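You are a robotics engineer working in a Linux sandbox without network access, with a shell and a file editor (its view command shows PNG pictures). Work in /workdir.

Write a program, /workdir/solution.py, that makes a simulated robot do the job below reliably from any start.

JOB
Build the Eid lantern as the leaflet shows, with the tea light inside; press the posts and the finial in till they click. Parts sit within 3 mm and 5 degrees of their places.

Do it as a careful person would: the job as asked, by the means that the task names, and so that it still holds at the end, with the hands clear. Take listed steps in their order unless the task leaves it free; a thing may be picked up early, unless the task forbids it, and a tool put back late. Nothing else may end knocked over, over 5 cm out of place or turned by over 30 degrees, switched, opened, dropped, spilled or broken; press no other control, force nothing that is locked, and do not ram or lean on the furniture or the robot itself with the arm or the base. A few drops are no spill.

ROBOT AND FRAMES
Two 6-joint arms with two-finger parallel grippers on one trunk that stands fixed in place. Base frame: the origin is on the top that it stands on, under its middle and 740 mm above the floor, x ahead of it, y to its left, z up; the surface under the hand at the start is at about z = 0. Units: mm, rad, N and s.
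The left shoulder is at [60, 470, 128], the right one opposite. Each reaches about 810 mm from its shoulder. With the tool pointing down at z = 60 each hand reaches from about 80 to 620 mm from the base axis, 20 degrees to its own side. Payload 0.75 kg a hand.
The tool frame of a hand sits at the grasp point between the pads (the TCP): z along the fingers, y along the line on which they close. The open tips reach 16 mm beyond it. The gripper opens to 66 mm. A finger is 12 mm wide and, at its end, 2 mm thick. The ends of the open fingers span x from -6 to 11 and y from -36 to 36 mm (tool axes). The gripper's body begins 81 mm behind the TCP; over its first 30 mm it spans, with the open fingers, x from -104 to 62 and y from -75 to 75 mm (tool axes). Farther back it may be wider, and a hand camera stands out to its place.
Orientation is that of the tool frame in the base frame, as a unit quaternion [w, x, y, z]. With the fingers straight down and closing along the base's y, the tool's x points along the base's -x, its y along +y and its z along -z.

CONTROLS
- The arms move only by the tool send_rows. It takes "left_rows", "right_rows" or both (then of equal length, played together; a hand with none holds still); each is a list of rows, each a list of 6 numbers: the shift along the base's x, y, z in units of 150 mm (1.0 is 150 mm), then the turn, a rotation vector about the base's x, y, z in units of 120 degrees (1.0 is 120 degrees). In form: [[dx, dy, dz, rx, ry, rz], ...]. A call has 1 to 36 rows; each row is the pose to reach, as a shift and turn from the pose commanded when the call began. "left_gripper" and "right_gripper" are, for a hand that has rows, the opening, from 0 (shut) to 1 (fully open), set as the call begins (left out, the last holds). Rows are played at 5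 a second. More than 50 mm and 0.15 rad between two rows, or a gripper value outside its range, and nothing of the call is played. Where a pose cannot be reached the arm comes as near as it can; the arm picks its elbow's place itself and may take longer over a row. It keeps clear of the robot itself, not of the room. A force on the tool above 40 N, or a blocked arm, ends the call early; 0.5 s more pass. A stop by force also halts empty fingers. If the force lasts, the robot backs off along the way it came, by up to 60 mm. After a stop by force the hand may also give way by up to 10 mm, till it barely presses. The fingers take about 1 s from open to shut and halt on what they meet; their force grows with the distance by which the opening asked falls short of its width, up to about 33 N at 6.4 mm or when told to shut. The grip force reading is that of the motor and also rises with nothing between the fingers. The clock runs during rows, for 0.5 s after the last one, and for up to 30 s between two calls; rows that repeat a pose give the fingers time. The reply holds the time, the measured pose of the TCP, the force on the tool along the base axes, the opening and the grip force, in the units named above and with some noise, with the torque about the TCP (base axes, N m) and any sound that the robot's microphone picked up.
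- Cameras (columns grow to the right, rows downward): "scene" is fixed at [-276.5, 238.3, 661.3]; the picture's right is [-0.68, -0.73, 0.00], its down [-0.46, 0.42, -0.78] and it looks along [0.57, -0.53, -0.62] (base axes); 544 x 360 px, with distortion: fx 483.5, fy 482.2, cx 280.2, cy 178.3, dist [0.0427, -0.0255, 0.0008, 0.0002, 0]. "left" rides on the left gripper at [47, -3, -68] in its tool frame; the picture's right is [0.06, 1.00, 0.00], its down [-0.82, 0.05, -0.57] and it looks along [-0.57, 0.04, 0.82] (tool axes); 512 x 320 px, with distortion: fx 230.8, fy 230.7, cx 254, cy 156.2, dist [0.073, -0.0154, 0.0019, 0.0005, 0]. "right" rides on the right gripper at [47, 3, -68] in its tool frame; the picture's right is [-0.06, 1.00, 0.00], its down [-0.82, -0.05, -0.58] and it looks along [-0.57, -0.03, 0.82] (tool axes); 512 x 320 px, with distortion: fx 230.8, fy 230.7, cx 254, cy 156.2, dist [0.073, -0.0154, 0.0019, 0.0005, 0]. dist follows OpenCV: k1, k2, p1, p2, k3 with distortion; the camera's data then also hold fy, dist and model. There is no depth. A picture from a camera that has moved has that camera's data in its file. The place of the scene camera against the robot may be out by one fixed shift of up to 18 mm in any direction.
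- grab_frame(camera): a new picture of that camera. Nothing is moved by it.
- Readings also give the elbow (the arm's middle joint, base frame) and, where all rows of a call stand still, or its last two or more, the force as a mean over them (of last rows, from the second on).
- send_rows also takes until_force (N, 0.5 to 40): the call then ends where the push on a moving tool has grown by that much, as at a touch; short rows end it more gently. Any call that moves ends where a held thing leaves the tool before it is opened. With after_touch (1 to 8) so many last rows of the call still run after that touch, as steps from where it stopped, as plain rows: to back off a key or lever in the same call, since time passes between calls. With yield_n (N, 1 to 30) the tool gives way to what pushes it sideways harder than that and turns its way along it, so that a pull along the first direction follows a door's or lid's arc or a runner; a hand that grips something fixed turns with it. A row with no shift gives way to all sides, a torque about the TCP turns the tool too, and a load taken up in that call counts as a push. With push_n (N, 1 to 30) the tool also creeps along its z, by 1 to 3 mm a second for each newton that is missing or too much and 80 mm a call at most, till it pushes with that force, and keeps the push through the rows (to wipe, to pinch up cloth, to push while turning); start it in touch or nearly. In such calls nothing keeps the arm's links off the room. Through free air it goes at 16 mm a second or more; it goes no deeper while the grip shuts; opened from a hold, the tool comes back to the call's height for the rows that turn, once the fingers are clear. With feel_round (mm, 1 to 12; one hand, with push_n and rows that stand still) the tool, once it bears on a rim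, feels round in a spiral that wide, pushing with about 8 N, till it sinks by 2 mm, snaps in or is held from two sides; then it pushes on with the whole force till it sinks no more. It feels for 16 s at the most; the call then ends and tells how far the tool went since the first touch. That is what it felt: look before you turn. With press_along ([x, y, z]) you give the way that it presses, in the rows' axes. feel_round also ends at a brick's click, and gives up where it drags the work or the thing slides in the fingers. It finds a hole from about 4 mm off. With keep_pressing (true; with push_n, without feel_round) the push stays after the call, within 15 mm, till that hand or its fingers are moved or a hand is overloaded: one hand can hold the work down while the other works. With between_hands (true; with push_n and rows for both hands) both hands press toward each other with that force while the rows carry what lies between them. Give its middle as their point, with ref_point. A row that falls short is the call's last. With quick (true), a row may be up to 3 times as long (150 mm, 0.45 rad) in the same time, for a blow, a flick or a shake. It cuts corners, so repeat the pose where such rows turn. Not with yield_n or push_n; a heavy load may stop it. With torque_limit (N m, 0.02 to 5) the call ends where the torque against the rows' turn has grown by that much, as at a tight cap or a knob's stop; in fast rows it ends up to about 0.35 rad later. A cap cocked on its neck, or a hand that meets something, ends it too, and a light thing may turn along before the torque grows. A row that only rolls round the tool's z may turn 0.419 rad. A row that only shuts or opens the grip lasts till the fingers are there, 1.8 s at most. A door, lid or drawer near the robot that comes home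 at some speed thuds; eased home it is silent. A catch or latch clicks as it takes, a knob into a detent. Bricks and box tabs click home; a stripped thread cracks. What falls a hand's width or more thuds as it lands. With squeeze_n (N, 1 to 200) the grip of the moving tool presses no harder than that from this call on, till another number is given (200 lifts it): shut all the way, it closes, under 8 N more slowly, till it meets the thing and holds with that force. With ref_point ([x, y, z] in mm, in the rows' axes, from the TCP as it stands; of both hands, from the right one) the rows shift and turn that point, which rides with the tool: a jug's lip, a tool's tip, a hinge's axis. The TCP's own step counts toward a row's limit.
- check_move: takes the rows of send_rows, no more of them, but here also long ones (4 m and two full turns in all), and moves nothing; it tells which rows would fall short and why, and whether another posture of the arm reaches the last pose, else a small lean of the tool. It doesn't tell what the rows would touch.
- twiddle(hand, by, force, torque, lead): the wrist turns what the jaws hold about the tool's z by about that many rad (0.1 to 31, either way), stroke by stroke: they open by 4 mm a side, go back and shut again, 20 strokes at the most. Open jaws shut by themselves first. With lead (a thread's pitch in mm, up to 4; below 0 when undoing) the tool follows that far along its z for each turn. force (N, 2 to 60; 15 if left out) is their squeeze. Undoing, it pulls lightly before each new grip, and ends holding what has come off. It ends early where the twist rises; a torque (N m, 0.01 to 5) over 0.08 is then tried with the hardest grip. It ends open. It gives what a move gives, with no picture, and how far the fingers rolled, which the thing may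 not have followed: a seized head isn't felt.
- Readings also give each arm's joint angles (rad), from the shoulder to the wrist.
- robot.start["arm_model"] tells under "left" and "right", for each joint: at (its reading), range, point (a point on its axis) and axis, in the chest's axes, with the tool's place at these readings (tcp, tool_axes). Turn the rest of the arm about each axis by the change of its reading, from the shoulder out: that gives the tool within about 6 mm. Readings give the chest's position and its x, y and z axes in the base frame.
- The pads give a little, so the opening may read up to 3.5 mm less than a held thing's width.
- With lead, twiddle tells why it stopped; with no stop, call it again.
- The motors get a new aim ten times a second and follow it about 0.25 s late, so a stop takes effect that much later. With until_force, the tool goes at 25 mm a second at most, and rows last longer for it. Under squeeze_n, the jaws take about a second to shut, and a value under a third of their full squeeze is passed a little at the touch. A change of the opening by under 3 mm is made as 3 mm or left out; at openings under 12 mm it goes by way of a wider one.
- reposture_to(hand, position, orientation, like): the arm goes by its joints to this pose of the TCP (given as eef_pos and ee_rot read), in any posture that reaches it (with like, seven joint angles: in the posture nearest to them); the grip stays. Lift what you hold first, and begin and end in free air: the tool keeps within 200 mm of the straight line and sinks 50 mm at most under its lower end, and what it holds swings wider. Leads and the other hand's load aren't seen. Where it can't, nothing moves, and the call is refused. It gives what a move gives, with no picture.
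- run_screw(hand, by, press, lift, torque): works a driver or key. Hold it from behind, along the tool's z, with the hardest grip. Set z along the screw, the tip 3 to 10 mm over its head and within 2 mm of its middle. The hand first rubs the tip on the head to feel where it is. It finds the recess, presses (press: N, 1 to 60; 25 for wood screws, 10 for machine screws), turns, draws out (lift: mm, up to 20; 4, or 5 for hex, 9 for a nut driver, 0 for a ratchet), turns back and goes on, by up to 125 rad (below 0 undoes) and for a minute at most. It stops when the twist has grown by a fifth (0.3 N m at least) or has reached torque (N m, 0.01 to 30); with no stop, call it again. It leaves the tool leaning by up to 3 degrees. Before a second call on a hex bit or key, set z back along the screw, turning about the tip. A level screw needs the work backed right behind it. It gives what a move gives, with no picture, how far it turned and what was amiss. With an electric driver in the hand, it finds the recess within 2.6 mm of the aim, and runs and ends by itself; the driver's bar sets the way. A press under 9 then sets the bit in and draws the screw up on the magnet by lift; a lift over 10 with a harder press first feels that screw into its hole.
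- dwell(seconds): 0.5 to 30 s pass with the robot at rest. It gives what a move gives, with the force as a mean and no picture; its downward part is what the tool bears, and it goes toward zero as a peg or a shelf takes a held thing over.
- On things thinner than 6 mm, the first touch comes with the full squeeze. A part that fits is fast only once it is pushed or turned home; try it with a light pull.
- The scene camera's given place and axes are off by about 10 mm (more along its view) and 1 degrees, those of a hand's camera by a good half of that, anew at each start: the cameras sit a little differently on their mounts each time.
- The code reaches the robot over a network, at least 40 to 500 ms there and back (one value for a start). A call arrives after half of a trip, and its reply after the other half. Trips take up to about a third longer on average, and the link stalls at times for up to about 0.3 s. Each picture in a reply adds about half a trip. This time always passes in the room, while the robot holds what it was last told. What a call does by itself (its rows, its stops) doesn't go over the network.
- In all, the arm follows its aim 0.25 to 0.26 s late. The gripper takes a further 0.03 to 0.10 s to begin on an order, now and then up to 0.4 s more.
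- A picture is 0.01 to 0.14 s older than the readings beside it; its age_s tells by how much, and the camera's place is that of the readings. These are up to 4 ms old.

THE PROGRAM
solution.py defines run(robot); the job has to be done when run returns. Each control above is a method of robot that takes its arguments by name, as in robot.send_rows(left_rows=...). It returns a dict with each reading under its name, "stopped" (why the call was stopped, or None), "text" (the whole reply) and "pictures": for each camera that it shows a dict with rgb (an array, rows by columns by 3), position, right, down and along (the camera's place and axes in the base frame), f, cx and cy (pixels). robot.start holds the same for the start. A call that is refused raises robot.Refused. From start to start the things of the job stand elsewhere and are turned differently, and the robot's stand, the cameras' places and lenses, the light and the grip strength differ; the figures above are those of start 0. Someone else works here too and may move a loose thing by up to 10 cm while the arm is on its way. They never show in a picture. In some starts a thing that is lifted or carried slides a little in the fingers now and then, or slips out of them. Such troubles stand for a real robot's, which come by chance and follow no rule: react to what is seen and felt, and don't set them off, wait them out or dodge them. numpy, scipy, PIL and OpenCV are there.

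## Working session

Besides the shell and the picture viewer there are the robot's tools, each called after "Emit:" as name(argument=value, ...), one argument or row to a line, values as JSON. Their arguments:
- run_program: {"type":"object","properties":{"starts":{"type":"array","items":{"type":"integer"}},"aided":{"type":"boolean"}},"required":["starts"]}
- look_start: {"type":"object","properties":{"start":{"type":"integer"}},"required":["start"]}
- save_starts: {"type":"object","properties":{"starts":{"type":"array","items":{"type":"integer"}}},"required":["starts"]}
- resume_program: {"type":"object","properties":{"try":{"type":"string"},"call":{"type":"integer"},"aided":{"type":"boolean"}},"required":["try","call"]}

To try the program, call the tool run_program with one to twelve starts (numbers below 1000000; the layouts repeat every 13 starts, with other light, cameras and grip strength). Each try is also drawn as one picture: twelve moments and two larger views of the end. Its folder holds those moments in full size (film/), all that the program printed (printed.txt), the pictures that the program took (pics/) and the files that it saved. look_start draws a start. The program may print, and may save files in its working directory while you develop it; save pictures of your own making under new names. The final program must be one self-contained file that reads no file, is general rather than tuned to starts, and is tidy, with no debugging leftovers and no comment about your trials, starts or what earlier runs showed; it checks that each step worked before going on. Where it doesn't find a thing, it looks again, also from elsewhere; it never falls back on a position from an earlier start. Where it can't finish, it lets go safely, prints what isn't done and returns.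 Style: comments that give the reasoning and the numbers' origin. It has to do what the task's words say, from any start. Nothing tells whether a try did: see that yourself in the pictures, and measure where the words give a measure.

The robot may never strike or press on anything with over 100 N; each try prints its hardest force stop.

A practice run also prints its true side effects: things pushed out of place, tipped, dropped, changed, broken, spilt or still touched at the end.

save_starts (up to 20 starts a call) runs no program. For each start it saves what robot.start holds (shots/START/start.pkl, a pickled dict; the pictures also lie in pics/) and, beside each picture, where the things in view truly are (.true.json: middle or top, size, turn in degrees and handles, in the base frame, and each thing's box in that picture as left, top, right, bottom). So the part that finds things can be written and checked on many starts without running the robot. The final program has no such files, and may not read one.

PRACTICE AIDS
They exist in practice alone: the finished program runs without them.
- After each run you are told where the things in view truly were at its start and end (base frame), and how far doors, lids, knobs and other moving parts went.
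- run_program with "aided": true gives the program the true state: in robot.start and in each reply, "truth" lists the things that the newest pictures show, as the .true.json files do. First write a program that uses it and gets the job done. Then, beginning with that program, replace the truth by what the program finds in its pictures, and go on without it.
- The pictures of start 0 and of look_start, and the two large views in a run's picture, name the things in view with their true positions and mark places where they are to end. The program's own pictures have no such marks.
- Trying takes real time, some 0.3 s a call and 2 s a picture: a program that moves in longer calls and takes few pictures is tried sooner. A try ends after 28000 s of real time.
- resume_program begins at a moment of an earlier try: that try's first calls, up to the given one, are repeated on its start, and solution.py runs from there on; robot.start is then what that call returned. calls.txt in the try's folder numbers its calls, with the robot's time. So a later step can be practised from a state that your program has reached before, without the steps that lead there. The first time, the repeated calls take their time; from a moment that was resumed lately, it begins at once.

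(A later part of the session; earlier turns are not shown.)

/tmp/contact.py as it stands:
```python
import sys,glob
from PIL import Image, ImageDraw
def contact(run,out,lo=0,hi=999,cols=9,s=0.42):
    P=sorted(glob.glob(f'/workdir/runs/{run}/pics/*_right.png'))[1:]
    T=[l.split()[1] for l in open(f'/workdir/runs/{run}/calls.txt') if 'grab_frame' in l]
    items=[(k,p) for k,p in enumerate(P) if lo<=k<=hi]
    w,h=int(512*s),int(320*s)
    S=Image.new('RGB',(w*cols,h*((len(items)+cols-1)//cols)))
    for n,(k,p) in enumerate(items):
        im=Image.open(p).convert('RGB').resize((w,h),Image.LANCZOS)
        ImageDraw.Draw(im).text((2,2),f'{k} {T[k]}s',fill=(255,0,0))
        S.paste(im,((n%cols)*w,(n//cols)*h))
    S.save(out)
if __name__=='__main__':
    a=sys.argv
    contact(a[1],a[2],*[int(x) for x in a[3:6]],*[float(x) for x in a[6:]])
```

View /tmp/q.png

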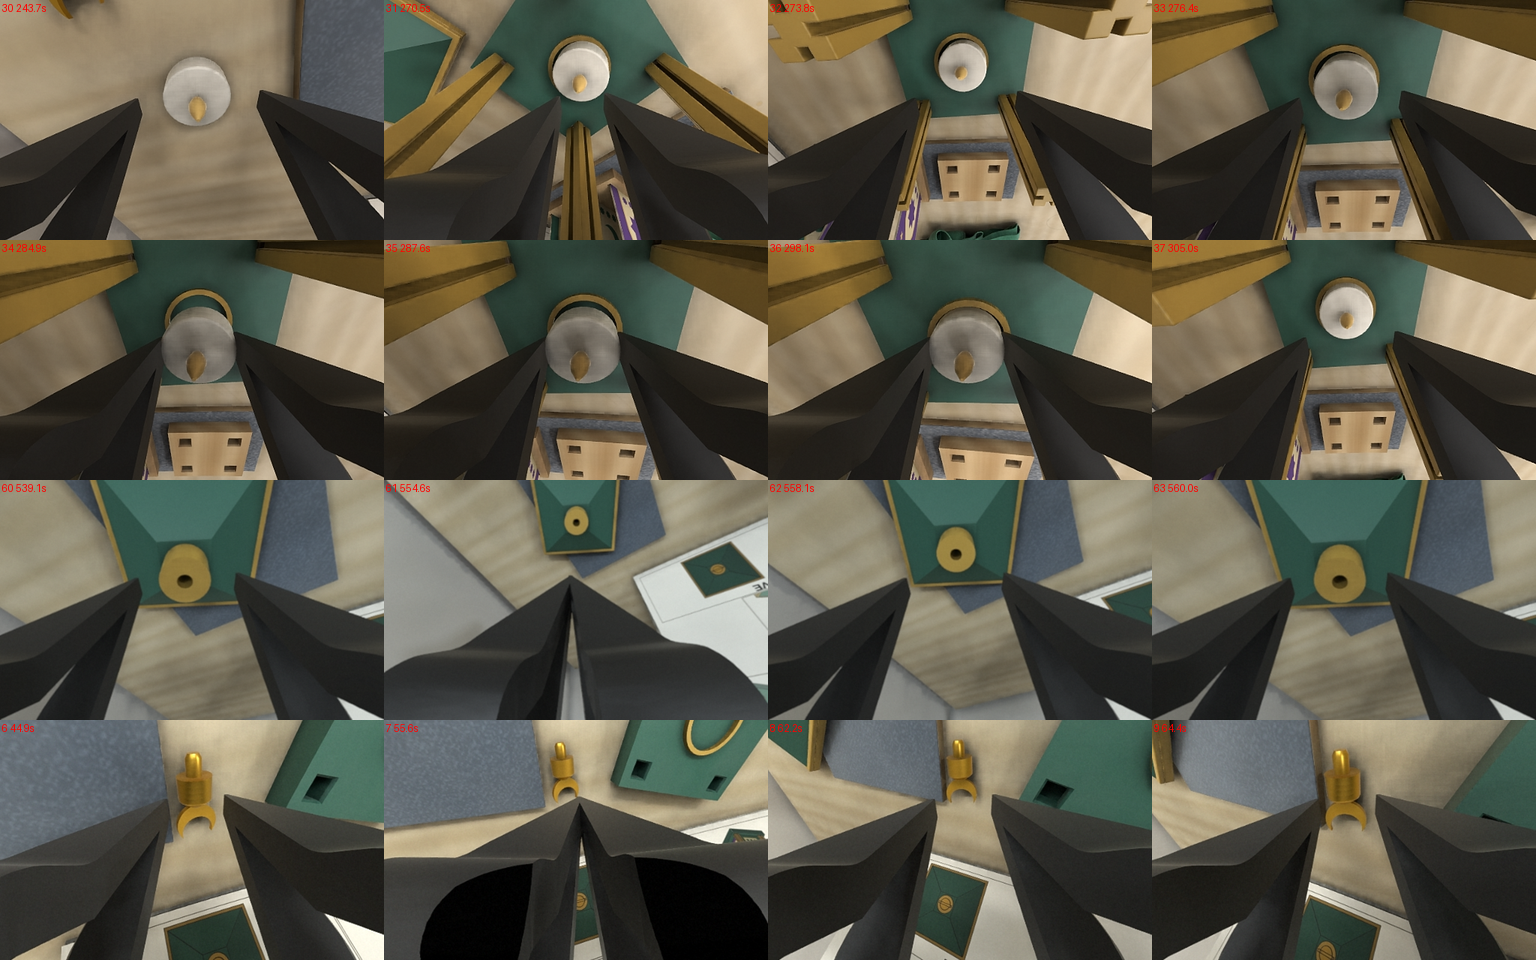

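Emit:
run_program(
  starts=[5001,5002,5003,5004,5005,5006,5007,5008,5009,5010,5011,5012],
  aided=false,
)

```text
start 5001: the program ran to its end; ended at 595 s after 381 calls; force stops 0; side effects: none; picture: runs/075_start5001/film.png
truly, at the start (base frame, mm): lantern base middle [367.0, -228.0, 11.0], turned 6.0 degrees; green lantern panel middle [350.0, -14.0, 57.0], turned -79.0 degrees; purple lantern panel middle [317.0, -20.0, 57.0], turned -79.0 degrees; purple lantern panel middle [250.0, -34.0, 57.0], turned -79.0 degrees; green lantern panel middle [283.0, -27.0, 57.0], turned -79.0 degrees; battery tea light middle [239.0, -374.0, 26.0], turned 86.0 degrees; lantern roof middle [387.0, -434.0, 39.0], turned 162.0 degrees; lantern post middle [141.0, -27.0, 65.0], turned -79.0 degrees; lantern post middle [152.0, -82.0, 65.0], turned -79.0 degrees; lantern post middle [195.0, -16.0, 65.0], turned -79.0 degrees; lantern post middle [206.0, -71.0, 65.0], turned -79.0 degrees; crescent finial middle [270.0, -523.0, 9.0], turned 141.0 degrees; lantern parts rack middle [240.0, -36.0, 11.0], turned -79.0 degrees; green t-shirt middle [304.0, 208.0, 23.0], its own corners (two of the hem, then the upper outer ends) [[215.0, 188.0, 2.0], [285.0, 129.0, 15.0], [359.0, 120.0, 11.0], [269.0, 309.0, 1.0]], the middle of its top edge [411.0, 175.0, 14.0], 24% lying open; lantern parts board middle [280.0, -409.0, 10.0], turned -90.0 degrees; lantern leaflet middle [619.0, -220.0, 133.0], turned -90.0 degrees
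truly, at the end (base frame, mm): lantern base middle [355.0, -238.0, 11.0], turned 1.0 degrees; green lantern panel middle [354.0, -196.0, 67.0], turned -180.0 degrees; purple lantern panel middle [397.0, -237.0, 67.0], turned -90.0 degrees; purple lantern panel middle [313.0, -238.0, 67.0], turned -90.0 degrees; green lantern panel middle [356.0, -280.0, 67.0], turned -179.0 degrees; lantern roof middle [354.0, -239.0, 142.0], turned -180.0 degrees; lantern post middle [313.0, -281.0, 62.0], turned -179.0 degrees; lantern post middle [313.0, -197.0, 62.0], turned 180.0 degrees; lantern post middle [397.0, -196.0, 62.0], turned -180.0 degrees; crescent finial middle [355.0, -239.0, 186.0], turned -179.0 degrees; green t-shirt middle [304.0, 208.0, 23.0], its own corners (two of the hem, then the upper outer ends) [[215.0, 188.0, 2.0], [285.0, 129.0, 15.0], [359.0, 120.0, 11.0], [269.0, 309.0, 1.0]], the middle of its top edge [411.0, 175.0, 14.0], 24% lying open; lantern parts rack middle [241.0, -36.0, 11.0], turned -78.0 degrees; lantern leaflet middle [619.0, -220.0, 133.0], turned -90.0 degrees; lantern parts board middle [280.0, -409.0, 10.0], turned -90.0 degrees
The lantern is built.

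start 5002: the program ran to its end; ended at 664 s after 390 calls; force stops 0; side effects: none; picture: runs/075_start5002/film.png
truly, at the start (base frame, mm): lantern base middle [386.0, -207.0, 11.0], turned 75.0 degrees; green lantern panel middle [336.0, 7.0, 57.0], turned -86.0 degrees; purple lantern panel middle [302.0, 5.0, 57.0], turned -86.0 degrees; purple lantern panel middle [234.0, -1.0, 57.0], turned -86.0 degrees; green lantern panel middle [268.0, 2.0, 57.0], turned -86.0 degrees; battery tea light middle [245.0, -347.0, 26.0], turned -134.0 degrees; lantern roof middle [190.0, -162.0, 31.0], turned 107.0 degrees; lantern post middle [126.0, 19.0, 65.0], turned -86.0 degrees; lantern post middle [131.0, -37.0, 65.0], turned -86.0 degrees; lantern post middle [181.0, 23.0, 65.0], turned -86.0 degrees; lantern post middle [186.0, -33.0, 65.0], turned -86.0 degrees; crescent finial middle [424.0, -365.0, 9.0], turned -32.0 degrees; lantern parts rack middle [223.0, -2.0, 11.0], turned -86.0 degrees; lantern parts board middle [285.0, -377.0, 10.0], turned -88.0 degrees; green t-shirt middle [254.0, 258.0, 23.0], its own corners (two of the hem, then the upper outer ends) [[165.0, 238.0, 2.0], [235.0, 179.0, 15.0], [309.0, 170.0, 11.0], [219.0, 359.0, 1.0]], the middle of its top edge [361.0, 225.0, 14.0], 24% lying open; lantern leaflet middle [571.0, -110.0, 133.0], turned -90.0 degrees
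truly, at the end (base frame, mm): lantern base middle [377.0, -213.0, 11.0], turned 77.0 degrees; green lantern panel middle [418.0, -222.0, 67.0], turned -102.0 degrees; purple lantern panel middle [368.0, -255.0, 67.0], turned 167.0 degrees; purple lantern panel middle [387.0, -173.0, 67.0], turned 167.0 degrees; green lantern panel middle [337.0, -204.0, 67.0], turned -103.0 degrees; lantern roof middle [377.0, -213.0, 142.0], turned 77.0 degrees; lantern post middle [327.0, -245.0, 62.0], turned -103.0 degrees; lantern post middle [345.0, -163.0, 62.0], turned -103.0 degrees; lantern post middle [427.0, -181.0, 62.0], turned -102.0 degrees; crescent finial middle [377.0, -213.0, 186.0], turned 76.0 degrees; green t-shirt middle [254.0, 258.0, 23.0], its own corners (two of the hem, then the upper outer ends) [[165.0, 238.0, 2.0], [235.0, 179.0, 15.0], [309.0, 170.0, 11.0], [219.0, 359.0, 1.0]], the middle of its top edge [361.0, 225.0, 14.0], 24% lying open; lantern parts rack middle [223.0, -2.0, 11.0], turned -85.0 degrees; lantern parts board middle [285.0, -377.0, 10.0], turned -88.0 degrees; lantern leaflet middle [571.0, -110.0, 133.0], turned -90.0 degrees
The lantern is built.

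start 5003: the program ran to its end; ended at 738 s after 417 calls; force stops 0; side effects: none; picture: runs/075_start5003/film.png
truly, at the start (base frame, mm): lantern base middle [402.0, -250.0, 11.0], turned -7.0 degrees; green lantern panel middle [416.0, -57.0, 57.0], turned -91.0 degrees; purple lantern panel middle [382.0, -57.0, 57.0], turned -91.0 degrees; purple lantern panel middle [314.0, -56.0, 57.0], turned -91.0 degrees; green lantern panel middle [348.0, -56.0, 57.0], turned -91.0 degrees; battery tea light middle [409.0, -365.0, 26.0], turned -110.0 degrees; lantern roof middle [167.0, -213.0, 31.0], turned -14.0 degrees; lantern post middle [208.0, -27.0, 65.0], turned -91.0 degrees; lantern post middle [208.0, -83.0, 65.0], turned -91.0 degrees; lantern post middle [263.0, -27.0, 65.0], turned -91.0 degrees; lantern post middle [263.0, -83.0, 65.0], turned -91.0 degrees; crescent finial middle [373.0, -458.0, 17.0], turned 154.0 degrees; lantern parts board middle [308.0, -423.0, 10.0], turned -94.0 degrees; green t-shirt middle [304.0, 208.0, 23.0], its own corners (two of the hem, then the upper outer ends) [[215.0, 188.0, 2.0], [285.0, 129.0, 15.0], [359.0, 120.0, 11.0], [269.0, 309.0, 1.0]], the middle of its top edge [411.0, 175.0, 14.0], 24% lying open; lantern leaflet middle [604.0, -239.0, 133.0], turned -90.0 degrees; lantern parts rack middle [303.0, -56.0, 11.0], turned -91.0 degrees
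truly, at the end (base frame, mm): lantern base middle [396.0, -255.0, 11.0], turned -8.0 degrees; green lantern panel middle [402.0, -213.0, 67.0], turned 172.0 degrees; purple lantern panel middle [354.0, -249.0, 67.0], turned -98.0 degrees; lantern roof middle [395.0, -255.0, 142.0], turned -98.0 degrees; lantern post middle [349.0, -291.0, 62.0], turned 172.0 degrees; lantern post middle [360.0, -208.0, 62.0], turned -99.0 degrees; lantern post middle [443.0, -219.0, 62.0], turned 172.0 degrees; crescent finial middle [395.0, -255.0, 186.0], turned -8.0 degrees; green t-shirt middle [304.0, 208.0, 23.0], its own corners (two of the hem, then the upper outer ends) [[215.0, 188.0, 2.0], [285.0, 129.0, 15.0], [359.0, 120.0, 11.0], [269.0, 309.0, 1.0]], the middle of its top edge [411.0, 175.0, 14.0], 24% lying open; lantern leaflet middle [604.0, -239.0, 133.0], turned -90.0 degrees; lantern parts rack middle [303.0, -56.0, 11.0], turned -91.0 degrees; lantern parts board middle [309.0, -423.0, 10.0], turned -94.0 degrees
The lantern is built.

start 5004: the program ran to its end; ended at 674 s after 394 calls; force stops 0; side effects: none; picture: runs/075_start5004/film.png
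truly, at the start (base frame, mm): lantern base middle [285.0, -191.0, 11.0], turned 174.0 degrees; green lantern panel middle [417.0, -26.0, 57.0], turned -101.0 degrees; purple lantern panel middle [384.0, -19.0, 57.0], turned -101.0 degrees; purple lantern panel middle [317.0, -6.0, 57.0], turned -101.0 degrees; green lantern panel middle [350.0, -12.0, 57.0], turned -101.0 degrees; battery tea light middle [93.0, -231.0, 18.0], turned -60.0 degrees; lantern roof middle [327.0, -416.0, 39.0], turned -116.0 degrees; lantern post middle [219.0, 42.0, 65.0], turned -101.0 degrees; lantern post middle [208.0, -13.0, 65.0], turned -101.0 degrees; lantern post middle [273.0, 32.0, 65.0], turned -101.0 degrees; lantern post middle [262.0, -23.0, 65.0], turned -101.0 degrees; crescent finial middle [392.0, -230.0, 9.0], turned 143.0 degrees; green t-shirt middle [254.0, 258.0, 23.0], its own corners (two of the hem, then the upper outer ends) [[165.0, 238.0, 2.0], [235.0, 179.0, 15.0], [309.0, 170.0, 11.0], [219.0, 359.0, 1.0]], the middle of its top edge [361.0, 225.0, 14.0], 24% lying open; lantern parts board middle [311.0, -390.0, 10.0], turned -88.0 degrees; lantern leaflet middle [569.0, -170.0, 133.0], turned -90.0 degrees
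truly, at the end (base frame, mm): lantern base middle [277.0, -198.0, 11.0], turned 175.0 degrees; purple lantern panel middle [274.0, -239.0, 67.0], turned 175.0 degrees; purple lantern panel middle [281.0, -156.0, 67.0], turned 175.0 degrees; green lantern panel middle [235.0, -195.0, 67.0], turned -94.0 degrees; lantern roof middle [277.0, -198.0, 142.0], turned -4.0 degrees; lantern post middle [232.0, -236.0, 62.0], turned -95.0 degrees; lantern post middle [239.0, -152.0, 62.0], turned -96.0 degrees; lantern post middle [315.0, -243.0, 62.0], turned -95.0 degrees; lantern post middle [322.0, -159.0, 62.0], turned -95.0 degrees; crescent finial middle [214.0, -145.0, 9.0], turned -15.0 degrees; green t-shirt middle [254.0, 258.0, 23.0], its own corners (two of the hem, then the upper outer ends) [[165.0, 238.0, 2.0], [235.0, 179.0, 15.0], [309.0, 170.0, 11.0], [219.0, 359.0, 1.0]], the middle of its top edge [361.0, 225.0, 14.0], 24% lying open; lantern parts board middle [311.0, -390.0, 10.0], turned -88.0 degrees; lantern leaflet middle [569.0, -170.0, 133.0], turned -90.0 degrees
Stopped: there is no free way to [ 204. -180.   56.]. Not in place: finial.

start 5005: the program ran to its end; ended at 794 s after 528 calls; force stops 0; side effects: none; picture: runs/075_start5005/film.png
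truly, at the start (base frame, mm): lantern base middle [360.0, -145.0, 11.0], turned -20.0 degrees; green lantern panel middle [330.0, 8.0, 57.0], turned -94.0 degrees; purple lantern panel middle [296.0, 11.0, 57.0], turned -94.0 degrees; purple lantern panel middle [228.0, 16.0, 57.0], turned -94.0 degrees; green lantern panel middle [262.0, 14.0, 57.0], turned -94.0 degrees; battery tea light middle [132.0, -168.0, 18.0], turned -154.0 degrees; lantern roof middle [304.0, -445.0, 37.0], turned -145.0 degrees; lantern post middle [125.0, 53.0, 65.0], turned -94.0 degrees; lantern post middle [121.0, -3.0, 65.0], turned -94.0 degrees; lantern post middle [180.0, 48.0, 65.0], turned -94.0 degrees; lantern post middle [176.0, -8.0, 65.0], turned -94.0 degrees; crescent finial middle [378.0, -266.0, 9.0], turned 87.0 degrees; lantern parts rack middle [218.0, 17.0, 11.0], turned -94.0 degrees; green t-shirt middle [254.0, 258.0, 23.0], its own corners (two of the hem, then the upper outer ends) [[165.0, 238.0, 2.0], [235.0, 179.0, 15.0], [309.0, 170.0, 11.0], [219.0, 359.0, 1.0]], the middle of its top edge [361.0, 225.0, 14.0], 24% lying open; lantern parts board middle [282.0, -347.0, 10.0], turned -95.0 degrees; lantern leaflet middle [569.0, -170.0, 133.0], turned -90.0 degrees
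truly, at the end (base frame, mm): lantern base middle [358.0, -146.0, 11.0], turned -22.0 degrees; green lantern panel middle [397.0, -162.0, 67.0], turned -112.0 degrees; purple lantern panel middle [343.0, -185.0, 67.0], turned 158.0 degrees; purple lantern panel middle [374.0, -108.0, 67.0], turned 158.0 degrees; green lantern panel middle [319.0, -131.0, 67.0], turned -112.0 degrees; lantern roof middle [358.0, -146.0, 142.0], turned -112.0 degrees; lantern post middle [304.0, -170.0, 62.0], turned -111.0 degrees; lantern post middle [334.0, -92.0, 62.0], turned -112.0 degrees; lantern post middle [413.0, -123.0, 62.0], turned -111.0 degrees; crescent finial middle [358.0, -145.0, 186.0], turned -112.0 degrees; green t-shirt middle [254.0, 258.0, 23.0], its own corners (two of the hem, then the upper outer ends) [[165.0, 238.0, 2.0], [235.0, 179.0, 15.0], [309.0, 170.0, 11.0], [219.0, 359.0, 1.0]], the middle of its top edge [361.0, 225.0, 14.0], 24% lying open; lantern parts rack middle [217.0, 16.0, 11.0], turned -94.0 degrees; lantern leaflet middle [569.0, -170.0, 133.0], turned -90.0 degrees; lantern parts board middle [283.0, -347.0, 10.0], turned -95.0 degrees
The lantern is built.

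start 5006: the program ran to its end; ended at 763 s after 452 calls; force stops 0; side effects: none; picture: runs/075_start5006/film.png
truly, at the start (base frame, mm): lantern base middle [344.0, -171.0, 11.0], turned -43.0 degrees; green lantern panel middle [431.0, 12.0, 57.0], turned -87.0 degrees; purple lantern panel middle [397.0, 10.0, 57.0], turned -87.0 degrees; purple lantern panel middle [329.0, 5.0, 57.0], turned -87.0 degrees; green lantern panel middle [363.0, 7.0, 57.0], turned -87.0 degrees; battery tea light middle [475.0, -136.0, 18.0], turned -58.0 degrees; lantern roof middle [409.0, -403.0, 37.0], turned -2.0 degrees; lantern post middle [222.0, 27.0, 65.0], turned -87.0 degrees; lantern post middle [225.0, -29.0, 65.0], turned -87.0 degrees; lantern post middle [277.0, 30.0, 65.0], turned -87.0 degrees; lantern post middle [280.0, -26.0, 65.0], turned -87.0 degrees; crescent finial middle [302.0, -471.0, 17.0], turned 158.0 degrees; lantern parts rack middle [318.0, 5.0, 11.0], turned -87.0 degrees; green t-shirt middle [304.0, 208.0, 23.0], its own corners (two of the hem, then the upper outer ends) [[215.0, 188.0, 2.0], [285.0, 129.0, 15.0], [359.0, 120.0, 11.0], [269.0, 309.0, 1.0]], the middle of its top edge [411.0, 175.0, 14.0], 24% lying open; lantern parts board middle [288.0, -455.0, 10.0], turned -88.0 degrees; lantern leaflet middle [618.0, -236.0, 133.0], turned -90.0 degrees
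truly, at the end (base frame, mm): lantern base middle [339.0, -174.0, 11.0], turned -42.0 degrees; green lantern panel middle [370.0, -202.0, 67.0], turned -132.0 degrees; purple lantern panel middle [311.0, -205.0, 67.0], turned 138.0 degrees; purple lantern panel middle [367.0, -142.0, 67.0], turned 138.0 degrees; green lantern panel middle [308.0, -145.0, 67.0], turned -133.0 degrees; battery tea light middle [338.0, -174.0, 36.0], turned -30.0 degrees; lantern roof middle [339.0, -174.0, 142.0], turned 48.0 degrees; lantern post middle [280.0, -177.0, 62.0], turned -132.0 degrees; lantern post middle [336.0, -114.0, 62.0], turned -132.0 degrees; lantern post middle [342.0, -233.0, 62.0], turned -132.0 degrees; lantern post middle [398.0, -171.0, 62.0], turned -132.0 degrees; crescent finial middle [338.0, -175.0, 186.0], turned 48.0 degrees; green t-shirt middle [304.0, 208.0, 23.0], its own corners (two of the hem, then the upper outer ends) [[215.0, 188.0, 2.0], [285.0, 129.0, 15.0], [359.0, 120.0, 11.0], [269.0, 309.0, 1.0]], the middle of its top edge [411.0, 175.0, 14.0], 24% lying open; lantern parts rack middle [318.0, 4.0, 11.0], turned -86.0 degrees; lantern leaflet middle [618.0, -236.0, 133.0], turned -90.0 degrees
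The lantern is built.

start 5007: the program ran to its end; ended at 587 s after 405 calls; force stops 0; side effects: none; picture: runs/075_start5007/film.png
truly, at the start (base frame, mm): lantern base middle [330.0, -213.0, 11.0], turned 171.0 degrees; green lantern panel middle [420.0, 38.0, 57.0], turned -67.0 degrees; purple lantern panel middle [389.0, 25.0, 57.0], turned -67.0 degrees; purple lantern panel middle [326.0, -2.0, 57.0], turned -67.0 degrees; green lantern panel middle [357.0, 11.0, 57.0], turned -67.0 degrees; battery tea light middle [229.0, -354.0, 26.0], turned -151.0 degrees; lantern roof middle [423.0, -448.0, 39.0], turned 1.0 degrees; lantern post middle [218.0, -18.0, 65.0], turned -67.0 degrees; lantern post middle [240.0, -69.0, 65.0], turned -67.0 degrees; lantern post middle [269.0, 4.0, 65.0], turned -67.0 degrees; lantern post middle [291.0, -48.0, 65.0], turned -67.0 degrees; crescent finial middle [151.0, -272.0, 9.0], turned 148.0 degrees; lantern parts board middle [322.0, -439.0, 10.0], turned -98.0 degrees; green t-shirt middle [304.0, 208.0, 23.0], its own corners (two of the hem, then the upper outer ends) [[215.0, 188.0, 2.0], [285.0, 129.0, 15.0], [359.0, 120.0, 11.0], [269.0, 309.0, 1.0]], the middle of its top edge [411.0, 175.0, 14.0], 24% lying open; lantern leaflet middle [619.0, -220.0, 133.0], turned -90.0 degrees
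truly, at the end (base frame, mm): lantern base middle [323.0, -217.0, 11.0], turned 171.0 degrees; purple lantern panel middle [330.0, -175.0, 67.0], turned 171.0 degrees; green lantern panel middle [282.0, -210.0, 67.0], turned -99.0 degrees; lantern roof middle [323.0, -217.0, 142.0], turned 82.0 degrees; lantern post middle [275.0, -252.0, 62.0], turned -9.0 degrees; lantern post middle [288.0, -169.0, 62.0], turned -10.0 degrees; lantern post middle [371.0, -182.0, 62.0], turned -8.0 degrees; crescent finial middle [323.0, -217.0, 186.0], turned -99.0 degrees; green t-shirt middle [304.0, 208.0, 23.0], its own corners (two of the hem, then the upper outer ends) [[215.0, 188.0, 2.0], [285.0, 129.0, 15.0], [359.0, 120.0, 11.0], [269.0, 309.0, 1.0]], the middle of its top edge [411.0, 175.0, 14.0], 24% lying open; lantern parts rack middle [315.0, -8.0, 11.0], turned -67.0 degrees; lantern parts board middle [322.0, -439.0, 10.0], turned -98.0 degrees
The lantern is built.

start 5008: the program ran to its end; ended at 653 s after 441 calls; force stops 0; side effects: none; picture: runs/075_start5008/film.png
truly, at the start (base frame, mm): lantern base middle [425.0, -204.0, 11.0], turned 83.0 degrees; green lantern panel middle [356.0, 36.0, 57.0], turned -66.0 degrees; purple lantern panel middle [325.0, 22.0, 57.0], turned -66.0 degrees; purple lantern panel middle [263.0, -6.0, 57.0], turned -66.0 degrees; green lantern panel middle [294.0, 8.0, 57.0], turned -66.0 degrees; battery tea light middle [200.0, -519.0, 18.0], turned -153.0 degrees; lantern roof middle [191.0, -316.0, 37.0], turned -117.0 degrees; lantern post middle [155.0, -24.0, 65.0], turned -66.0 degrees; lantern post middle [178.0, -75.0, 65.0], turned -66.0 degrees; lantern post middle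 [205.0, -1.0, 65.0], turned -66.0 degrees; lantern post middle [228.0, -52.0, 65.0], turned -66.0 degrees; crescent finial middle [311.0, -223.0, 9.0], turned -28.0 degrees; lantern parts board middle [289.0, -397.0, 10.0], turned -93.0 degrees; green t-shirt middle [304.0, 208.0, 23.0], its own corners (two of the hem, then the upper outer ends) [[215.0, 188.0, 2.0], [285.0, 129.0, 15.0], [359.0, 120.0, 11.0], [269.0, 309.0, 1.0]], the middle of its top edge [411.0, 175.0, 14.0], 24% lying open; lantern leaflet middle [619.0, -220.0, 133.0], turned -90.0 degrees
truly, at the end (base frame, mm): lantern base middle [431.0, -201.0, 11.0], turned 85.0 degrees; green lantern panel middle [434.0, -159.0, 67.0], turned 176.0 degrees; purple lantern panel middle [390.0, -198.0, 67.0], turned -95.0 degrees; lantern roof middle [431.0, -202.0, 142.0], turned 175.0 degrees; lantern post middle [386.0, -239.0, 62.0], turned 175.0 degrees; lantern post middle [393.0, -156.0, 62.0], turned -96.0 degrees; lantern post middle [477.0, -163.0, 62.0], turned -95.0 degrees; crescent finial middle [430.0, -202.0, 186.0], turned -4.0 degrees; green t-shirt middle [304.0, 208.0, 23.0], its own corners (two of the hem, then the upper outer ends) [[215.0, 188.0, 2.0], [285.0, 129.0, 15.0], [359.0, 120.0, 11.0], [269.0, 309.0, 1.0]], the middle of its top edge [411.0, 175.0, 14.0], 24% lying open; lantern leaflet middle [619.0, -220.0, 133.0], turned -90.0 degrees; lantern parts board middle [289.0, -397.0, 10.0], turned -93.0 degrees
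The lantern is built.

start 5009: the program ran to its end; ended at 820 s after 709 calls; force stops 0; side effects: none; picture: runs/075_start5009/film.png
truly, at the start (base frame, mm): lantern base middle [281.0, -191.0, 11.0], turned 177.0 degrees; green lantern panel middle [462.0, -46.0, 57.0], turned -96.0 degrees; purple lantern panel middle [428.0, -43.0, 57.0], turned -96.0 degrees; purple lantern panel middle [360.0, -36.0, 57.0], turned -96.0 degrees; green lantern panel middle [394.0, -40.0, 57.0], turned -96.0 degrees; battery tea light middle [349.0, -537.0, 18.0], turned -109.0 degrees; lantern roof middle [376.0, -325.0, 39.0], turned -88.0 degrees; lantern post middle [258.0, 2.0, 65.0], turned -96.0 degrees; lantern post middle [252.0, -54.0, 65.0], turned -96.0 degrees; lantern post middle [312.0, -4.0, 65.0], turned -96.0 degrees; lantern post middle [307.0, -59.0, 65.0], turned -96.0 degrees; crescent finial middle [203.0, -482.0, 9.0], turned 40.0 degrees; lantern parts rack middle [349.0, -35.0, 11.0], turned -96.0 degrees; green t-shirt middle [304.0, 208.0, 23.0], its own corners (two of the hem, then the upper outer ends) [[215.0, 188.0, 2.0], [285.0, 129.0, 15.0], [359.0, 120.0, 11.0], [269.0, 309.0, 1.0]], the middle of its top edge [411.0, 175.0, 14.0], 24% lying open; lantern parts board middle [325.0, -405.0, 10.0], turned -90.0 degrees; lantern leaflet middle [612.0, -211.0, 133.0], turned -92.0 degrees
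truly, at the end (base frame, mm): lantern base middle [278.0, -196.0, 11.0], turned 178.0 degrees; green lantern panel middle [320.0, -198.0, 67.0], turned -92.0 degrees; purple lantern panel middle [276.0, -238.0, 67.0], turned 178.0 degrees; purple lantern panel middle [279.0, -154.0, 67.0], turned 178.0 degrees; green lantern panel middle [236.0, -195.0, 67.0], turned -92.0 degrees; lantern roof middle [277.0, -196.0, 142.0], turned -92.0 degrees; lantern post middle [234.0, -237.0, 62.0], turned -93.0 degrees; lantern post middle [237.0, -153.0, 62.0], turned -92.0 degrees; lantern post middle [318.0, -240.0, 62.0], turned -92.0 degrees; lantern post middle [321.0, -156.0, 62.0], turned -92.0 degrees; crescent finial middle [277.0, -197.0, 186.0], turned 88.0 degrees; green t-shirt middle [304.0, 208.0, 23.0], its own corners (two of the hem, then the upper outer ends) [[215.0, 188.0, 2.0], [285.0, 129.0, 15.0], [359.0, 120.0, 11.0], [269.0, 309.0, 1.0]], the middle of its top edge [411.0, 175.0, 14.0], 24% lying open; lantern parts rack middle [349.0, -35.0, 11.0], turned -95.0 degrees; lantern parts board middle [325.0, -404.0, 10.0], turned -90.0 degrees
The lantern is built.

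start 5010: the program ran to its end; ended at 790 s after 502 calls; force stops 0; side effects: none; picture: runs/075_start5010/film.png
truly, at the start (base frame, mm): lantern base middle [274.0, -146.0, 11.0], turned 178.0 degrees; green lantern panel middle [318.0, 32.0, 57.0], turned -89.0 degrees; purple lantern panel middle [284.0, 31.0, 57.0], turned -89.0 degrees; purple lantern panel middle [216.0, 31.0, 57.0], turned -89.0 degrees; green lantern panel middle [250.0, 31.0, 57.0], turned -89.0 degrees; battery tea light middle [409.0, -84.0, 18.0], turned -82.0 degrees; lantern roof middle [350.0, -438.0, 37.0], turned -121.0 degrees; lantern post middle [110.0, 57.0, 65.0], turned -89.0 degrees; lantern post middle [111.0, 1.0, 65.0], turned -89.0 degrees; lantern post middle [165.0, 58.0, 65.0], turned -89.0 degrees; lantern post middle [166.0, 2.0, 65.0], turned -89.0 degrees; crescent finial middle [93.0, -329.0, 9.0], turned 139.0 degrees; lantern parts board middle [272.0, -367.0, 10.0], turned -68.0 degrees; lantern leaflet middle [560.0, -200.0, 133.0], turned -92.0 degrees; green t-shirt middle [254.0, 258.0, 23.0], its own corners (two of the hem, then the upper outer ends) [[165.0, 238.0, 2.0], [235.0, 179.0, 15.0], [309.0, 170.0, 11.0], [219.0, 359.0, 1.0]], the middle of its top edge [361.0, 225.0, 14.0], 24% lying open
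truly, at the end (base frame, mm): lantern base middle [271.0, -152.0, 11.0], turned 178.0 degrees; purple lantern panel middle [273.0, -109.0, 67.0], turned 178.0 degrees; green lantern panel middle [229.0, -150.0, 67.0], turned -92.0 degrees; lantern roof middle [271.0, -152.0, 142.0], turned -2.0 degrees; lantern post middle [228.0, -192.0, 62.0], turned -92.0 degrees; lantern post middle [230.0, -108.0, 62.0], turned -94.0 degrees; lantern post middle [314.0, -111.0, 62.0], turned -93.0 degrees; crescent finial middle [271.0, -151.0, 186.0], turned -93.0 degrees; green t-shirt middle [254.0, 258.0, 23.0], its own corners (two of the hem, then the upper outer ends) [[165.0, 238.0, 2.0], [235.0, 179.0, 15.0], [309.0, 170.0, 11.0], [219.0, 359.0, 1.0]], the middle of its top edge [361.0, 225.0, 14.0], 24% lying open; lantern parts rack middle [205.0, 30.0, 11.0], turned -89.0 degrees; lantern parts board middle [272.0, -367.0, 10.0], turned -68.0 degrees
The lantern is built.

start 5011: the program ran to its end; ended at 580 s after 395 calls; force stops 0; side effects: none; picture: runs/075_start5011/film.png
truly, at the start (base frame, mm): lantern base middle [338.0, -187.0, 11.0], turned -96.0 degrees; green lantern panel middle [402.0, 19.0, 57.0], turned -95.0 degrees; purple lantern panel middle [368.0, 22.0, 57.0], turned -95.0 degrees; purple lantern panel middle [300.0, 28.0, 57.0], turned -95.0 degrees; green lantern panel middle [334.0, 25.0, 57.0], turned -95.0 degrees; battery tea light middle [145.0, -158.0, 18.0], turned 165.0 degrees; lantern roof middle [319.0, -487.0, 37.0], turned -119.0 degrees; lantern post middle [198.0, 65.0, 65.0], turned -95.0 degrees; lantern post middle [193.0, 10.0, 65.0], turned -95.0 degrees; lantern post middle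 [252.0, 60.0, 65.0], turned -95.0 degrees; lantern post middle [247.0, 5.0, 65.0], turned -95.0 degrees; crescent finial middle [353.0, -372.0, 17.0], turned -174.0 degrees; green t-shirt middle [304.0, 258.0, 23.0], its own corners (two of the hem, then the upper outer ends) [[215.0, 238.0, 2.0], [285.0, 179.0, 15.0], [359.0, 170.0, 11.0], [269.0, 359.0, 1.0]], the middle of its top edge [411.0, 225.0, 14.0], 24% lying open; lantern parts board middle [280.0, -383.0, 10.0], turned -113.0 degrees; lantern leaflet middle [587.0, -235.0, 133.0], turned -90.0 degrees
truly, at the end (base frame, mm): lantern base middle [334.0, -190.0, 11.0], turned -95.0 degrees; purple lantern panel middle [337.0, -148.0, 67.0], turned 175.0 degrees; green lantern panel middle [292.0, -187.0, 67.0], turned -95.0 degrees; lantern roof middle [335.0, -191.0, 142.0], turned -5.0 degrees; lantern post middle [288.0, -229.0, 62.0], turned -95.0 degrees; lantern post middle [295.0, -145.0, 62.0], turned -95.0 degrees; lantern post middle [379.0, -152.0, 62.0], turned -95.0 degrees; crescent finial middle [335.0, -191.0, 186.0], turned -95.0 degrees; green t-shirt middle [304.0, 258.0, 23.0], its own corners (two of the hem, then the upper outer ends) [[215.0, 238.0, 2.0], [285.0, 179.0, 15.0], [359.0, 170.0, 11.0], [269.0, 359.0, 1.0]], the middle of its top edge [411.0, 225.0, 14.0], 24% lying open; lantern parts board middle [280.0, -382.0, 10.0], turned -113.0 degrees; lantern parts rack middle [290.0, 29.0, 11.0], turned -95.0 degrees; lantern leaflet middle [587.0, -235.0, 133.0], turned -90.0 degrees
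The lantern is built.

start 5012: the program ran to its end; ended at 791 s after 447 calls; force stops 0; side effects: none; picture: runs/075_start5012/film.png
truly, at the start (base frame, mm): lantern base middle [372.0, -252.0, 11.0], turned 140.0 degrees; green lantern panel middle [381.0, -18.0, 57.0], turned -94.0 degrees; purple lantern panel middle [347.0, -16.0, 57.0], turned -94.0 degrees; purple lantern panel middle [279.0, -11.0, 57.0], turned -94.0 degrees; green lantern panel middle [313.0, -13.0, 57.0], turned -94.0 degrees; battery tea light middle [127.0, -339.0, 18.0], turned 2.0 degrees; lantern roof middle [384.0, -474.0, 39.0], turned 73.0 degrees; lantern post middle [175.0, 24.0, 65.0], turned -94.0 degrees; lantern post middle [172.0, -32.0, 65.0], turned -94.0 degrees; lantern post middle [230.0, 20.0, 65.0], turned -94.0 degrees; lantern post middle [226.0, -36.0, 65.0], turned -94.0 degrees; crescent finial middle [233.0, -281.0, 9.0], turned -175.0 degrees; green t-shirt middle [304.0, 208.0, 23.0], its own corners (two of the hem, then the upper outer ends) [[215.0, 188.0, 2.0], [285.0, 129.0, 15.0], [359.0, 120.0, 11.0], [269.0, 309.0, 1.0]], the middle of its top edge [411.0, 175.0, 14.0], 24% lying open; lantern parts board middle [313.0, -444.0, 10.0], turned -92.0 degrees; lantern leaflet middle [584.0, -268.0, 133.0], turned -91.0 degrees
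truly, at the end (base frame, mm): lantern base middle [366.0, -256.0, 11.0], turned 140.0 degrees; purple lantern panel middle [394.0, -224.0, 67.0], turned 140.0 degrees; green lantern panel middle [334.0, -229.0, 67.0], turned -130.0 degrees; lantern roof middle [367.0, -256.0, 142.0], turned 139.0 degrees; lantern post middle [307.0, -261.0, 62.0], turned -130.0 degrees; lantern post middle [361.0, -197.0, 62.0], turned -130.0 degrees; lantern post middle [426.0, -251.0, 62.0], turned -130.0 degrees; crescent finial middle [367.0, -256.0, 186.0], turned 49.0 degrees; green t-shirt middle [304.0, 208.0, 23.0], its own corners (two of the hem, then the upper outer ends) [[215.0, 188.0, 2.0], [285.0, 129.0, 15.0], [359.0, 120.0, 11.0], [269.0, 309.0, 1.0]], the middle of its top edge [411.0, 175.0, 14.0], 24% lying open; lantern parts rack middle [268.0, -11.0, 11.0], turned -94.0 degrees; lantern leaflet middle [584.0, -268.0, 133.0], turned -91.0 degrees; lantern parts board middle [313.0, -444.0, 10.0], turned -92.0 degrees
The lantern is built.
```

```bash
cd /workdir && python3 /tmp/contact.py 075_start5004 /tmp/c1.png 0 999 10 0.36 && tail -50 runs/075_start5004/calls.txt | tr '\n' ';'
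```

```text
345 511.3 s send_rows;346 512.4 s send_rows;347 513.4 s send_rows;348 514.5 s send_rows;349 515.5 s send_rows;350 517.0 s send_rows;351 517.2 s grab_frame;352 519.8 s send_rows;353 521.6 s send_rows;354 523.5 s send_rows;355 525.8 s send_rows;356 525.9 s grab_frame;357 527.0 s check_move;358 527.3 s check_move;359 532.9 s send_rows;360 533.1 s grab_frame;361 535.2 s send_rows;362 535.3 s grab_frame;363 536.5 s send_rows;364 537.6 s send_rows;365 538.6 s send_rows;366 540.0 s send_rows;367 541.9 s send_rows;368 543.8 s send_rows;369 543.9 s grab_frame;370 548.5 s check_move;371 550.5 s send_rows;372 551.8 s send_rows;373 553.6 s send_rows;374 554.5 s reposture_to;375 554.7 s grab_frame;376 559.6 s send_rows;377 559.8 s grab_frame;378 580.4 s check_move;379 580.6 s check_move;380 580.7 s check_move;381 589.7 s send_rows;382 607.1 s check_move;383 607.3 s check_move;384 607.4 s check_move;385 613.7 s send_rows;386 631.1 s check_move;387 631.3 s check_move;388 631.5 s check_move;389 639.0 s send_rows;390 655.4 s check_move;391 655.5 s check_move;392 655.7 s check_move;393 664.1 s send_rows;394 673.6 s send_rows;
```

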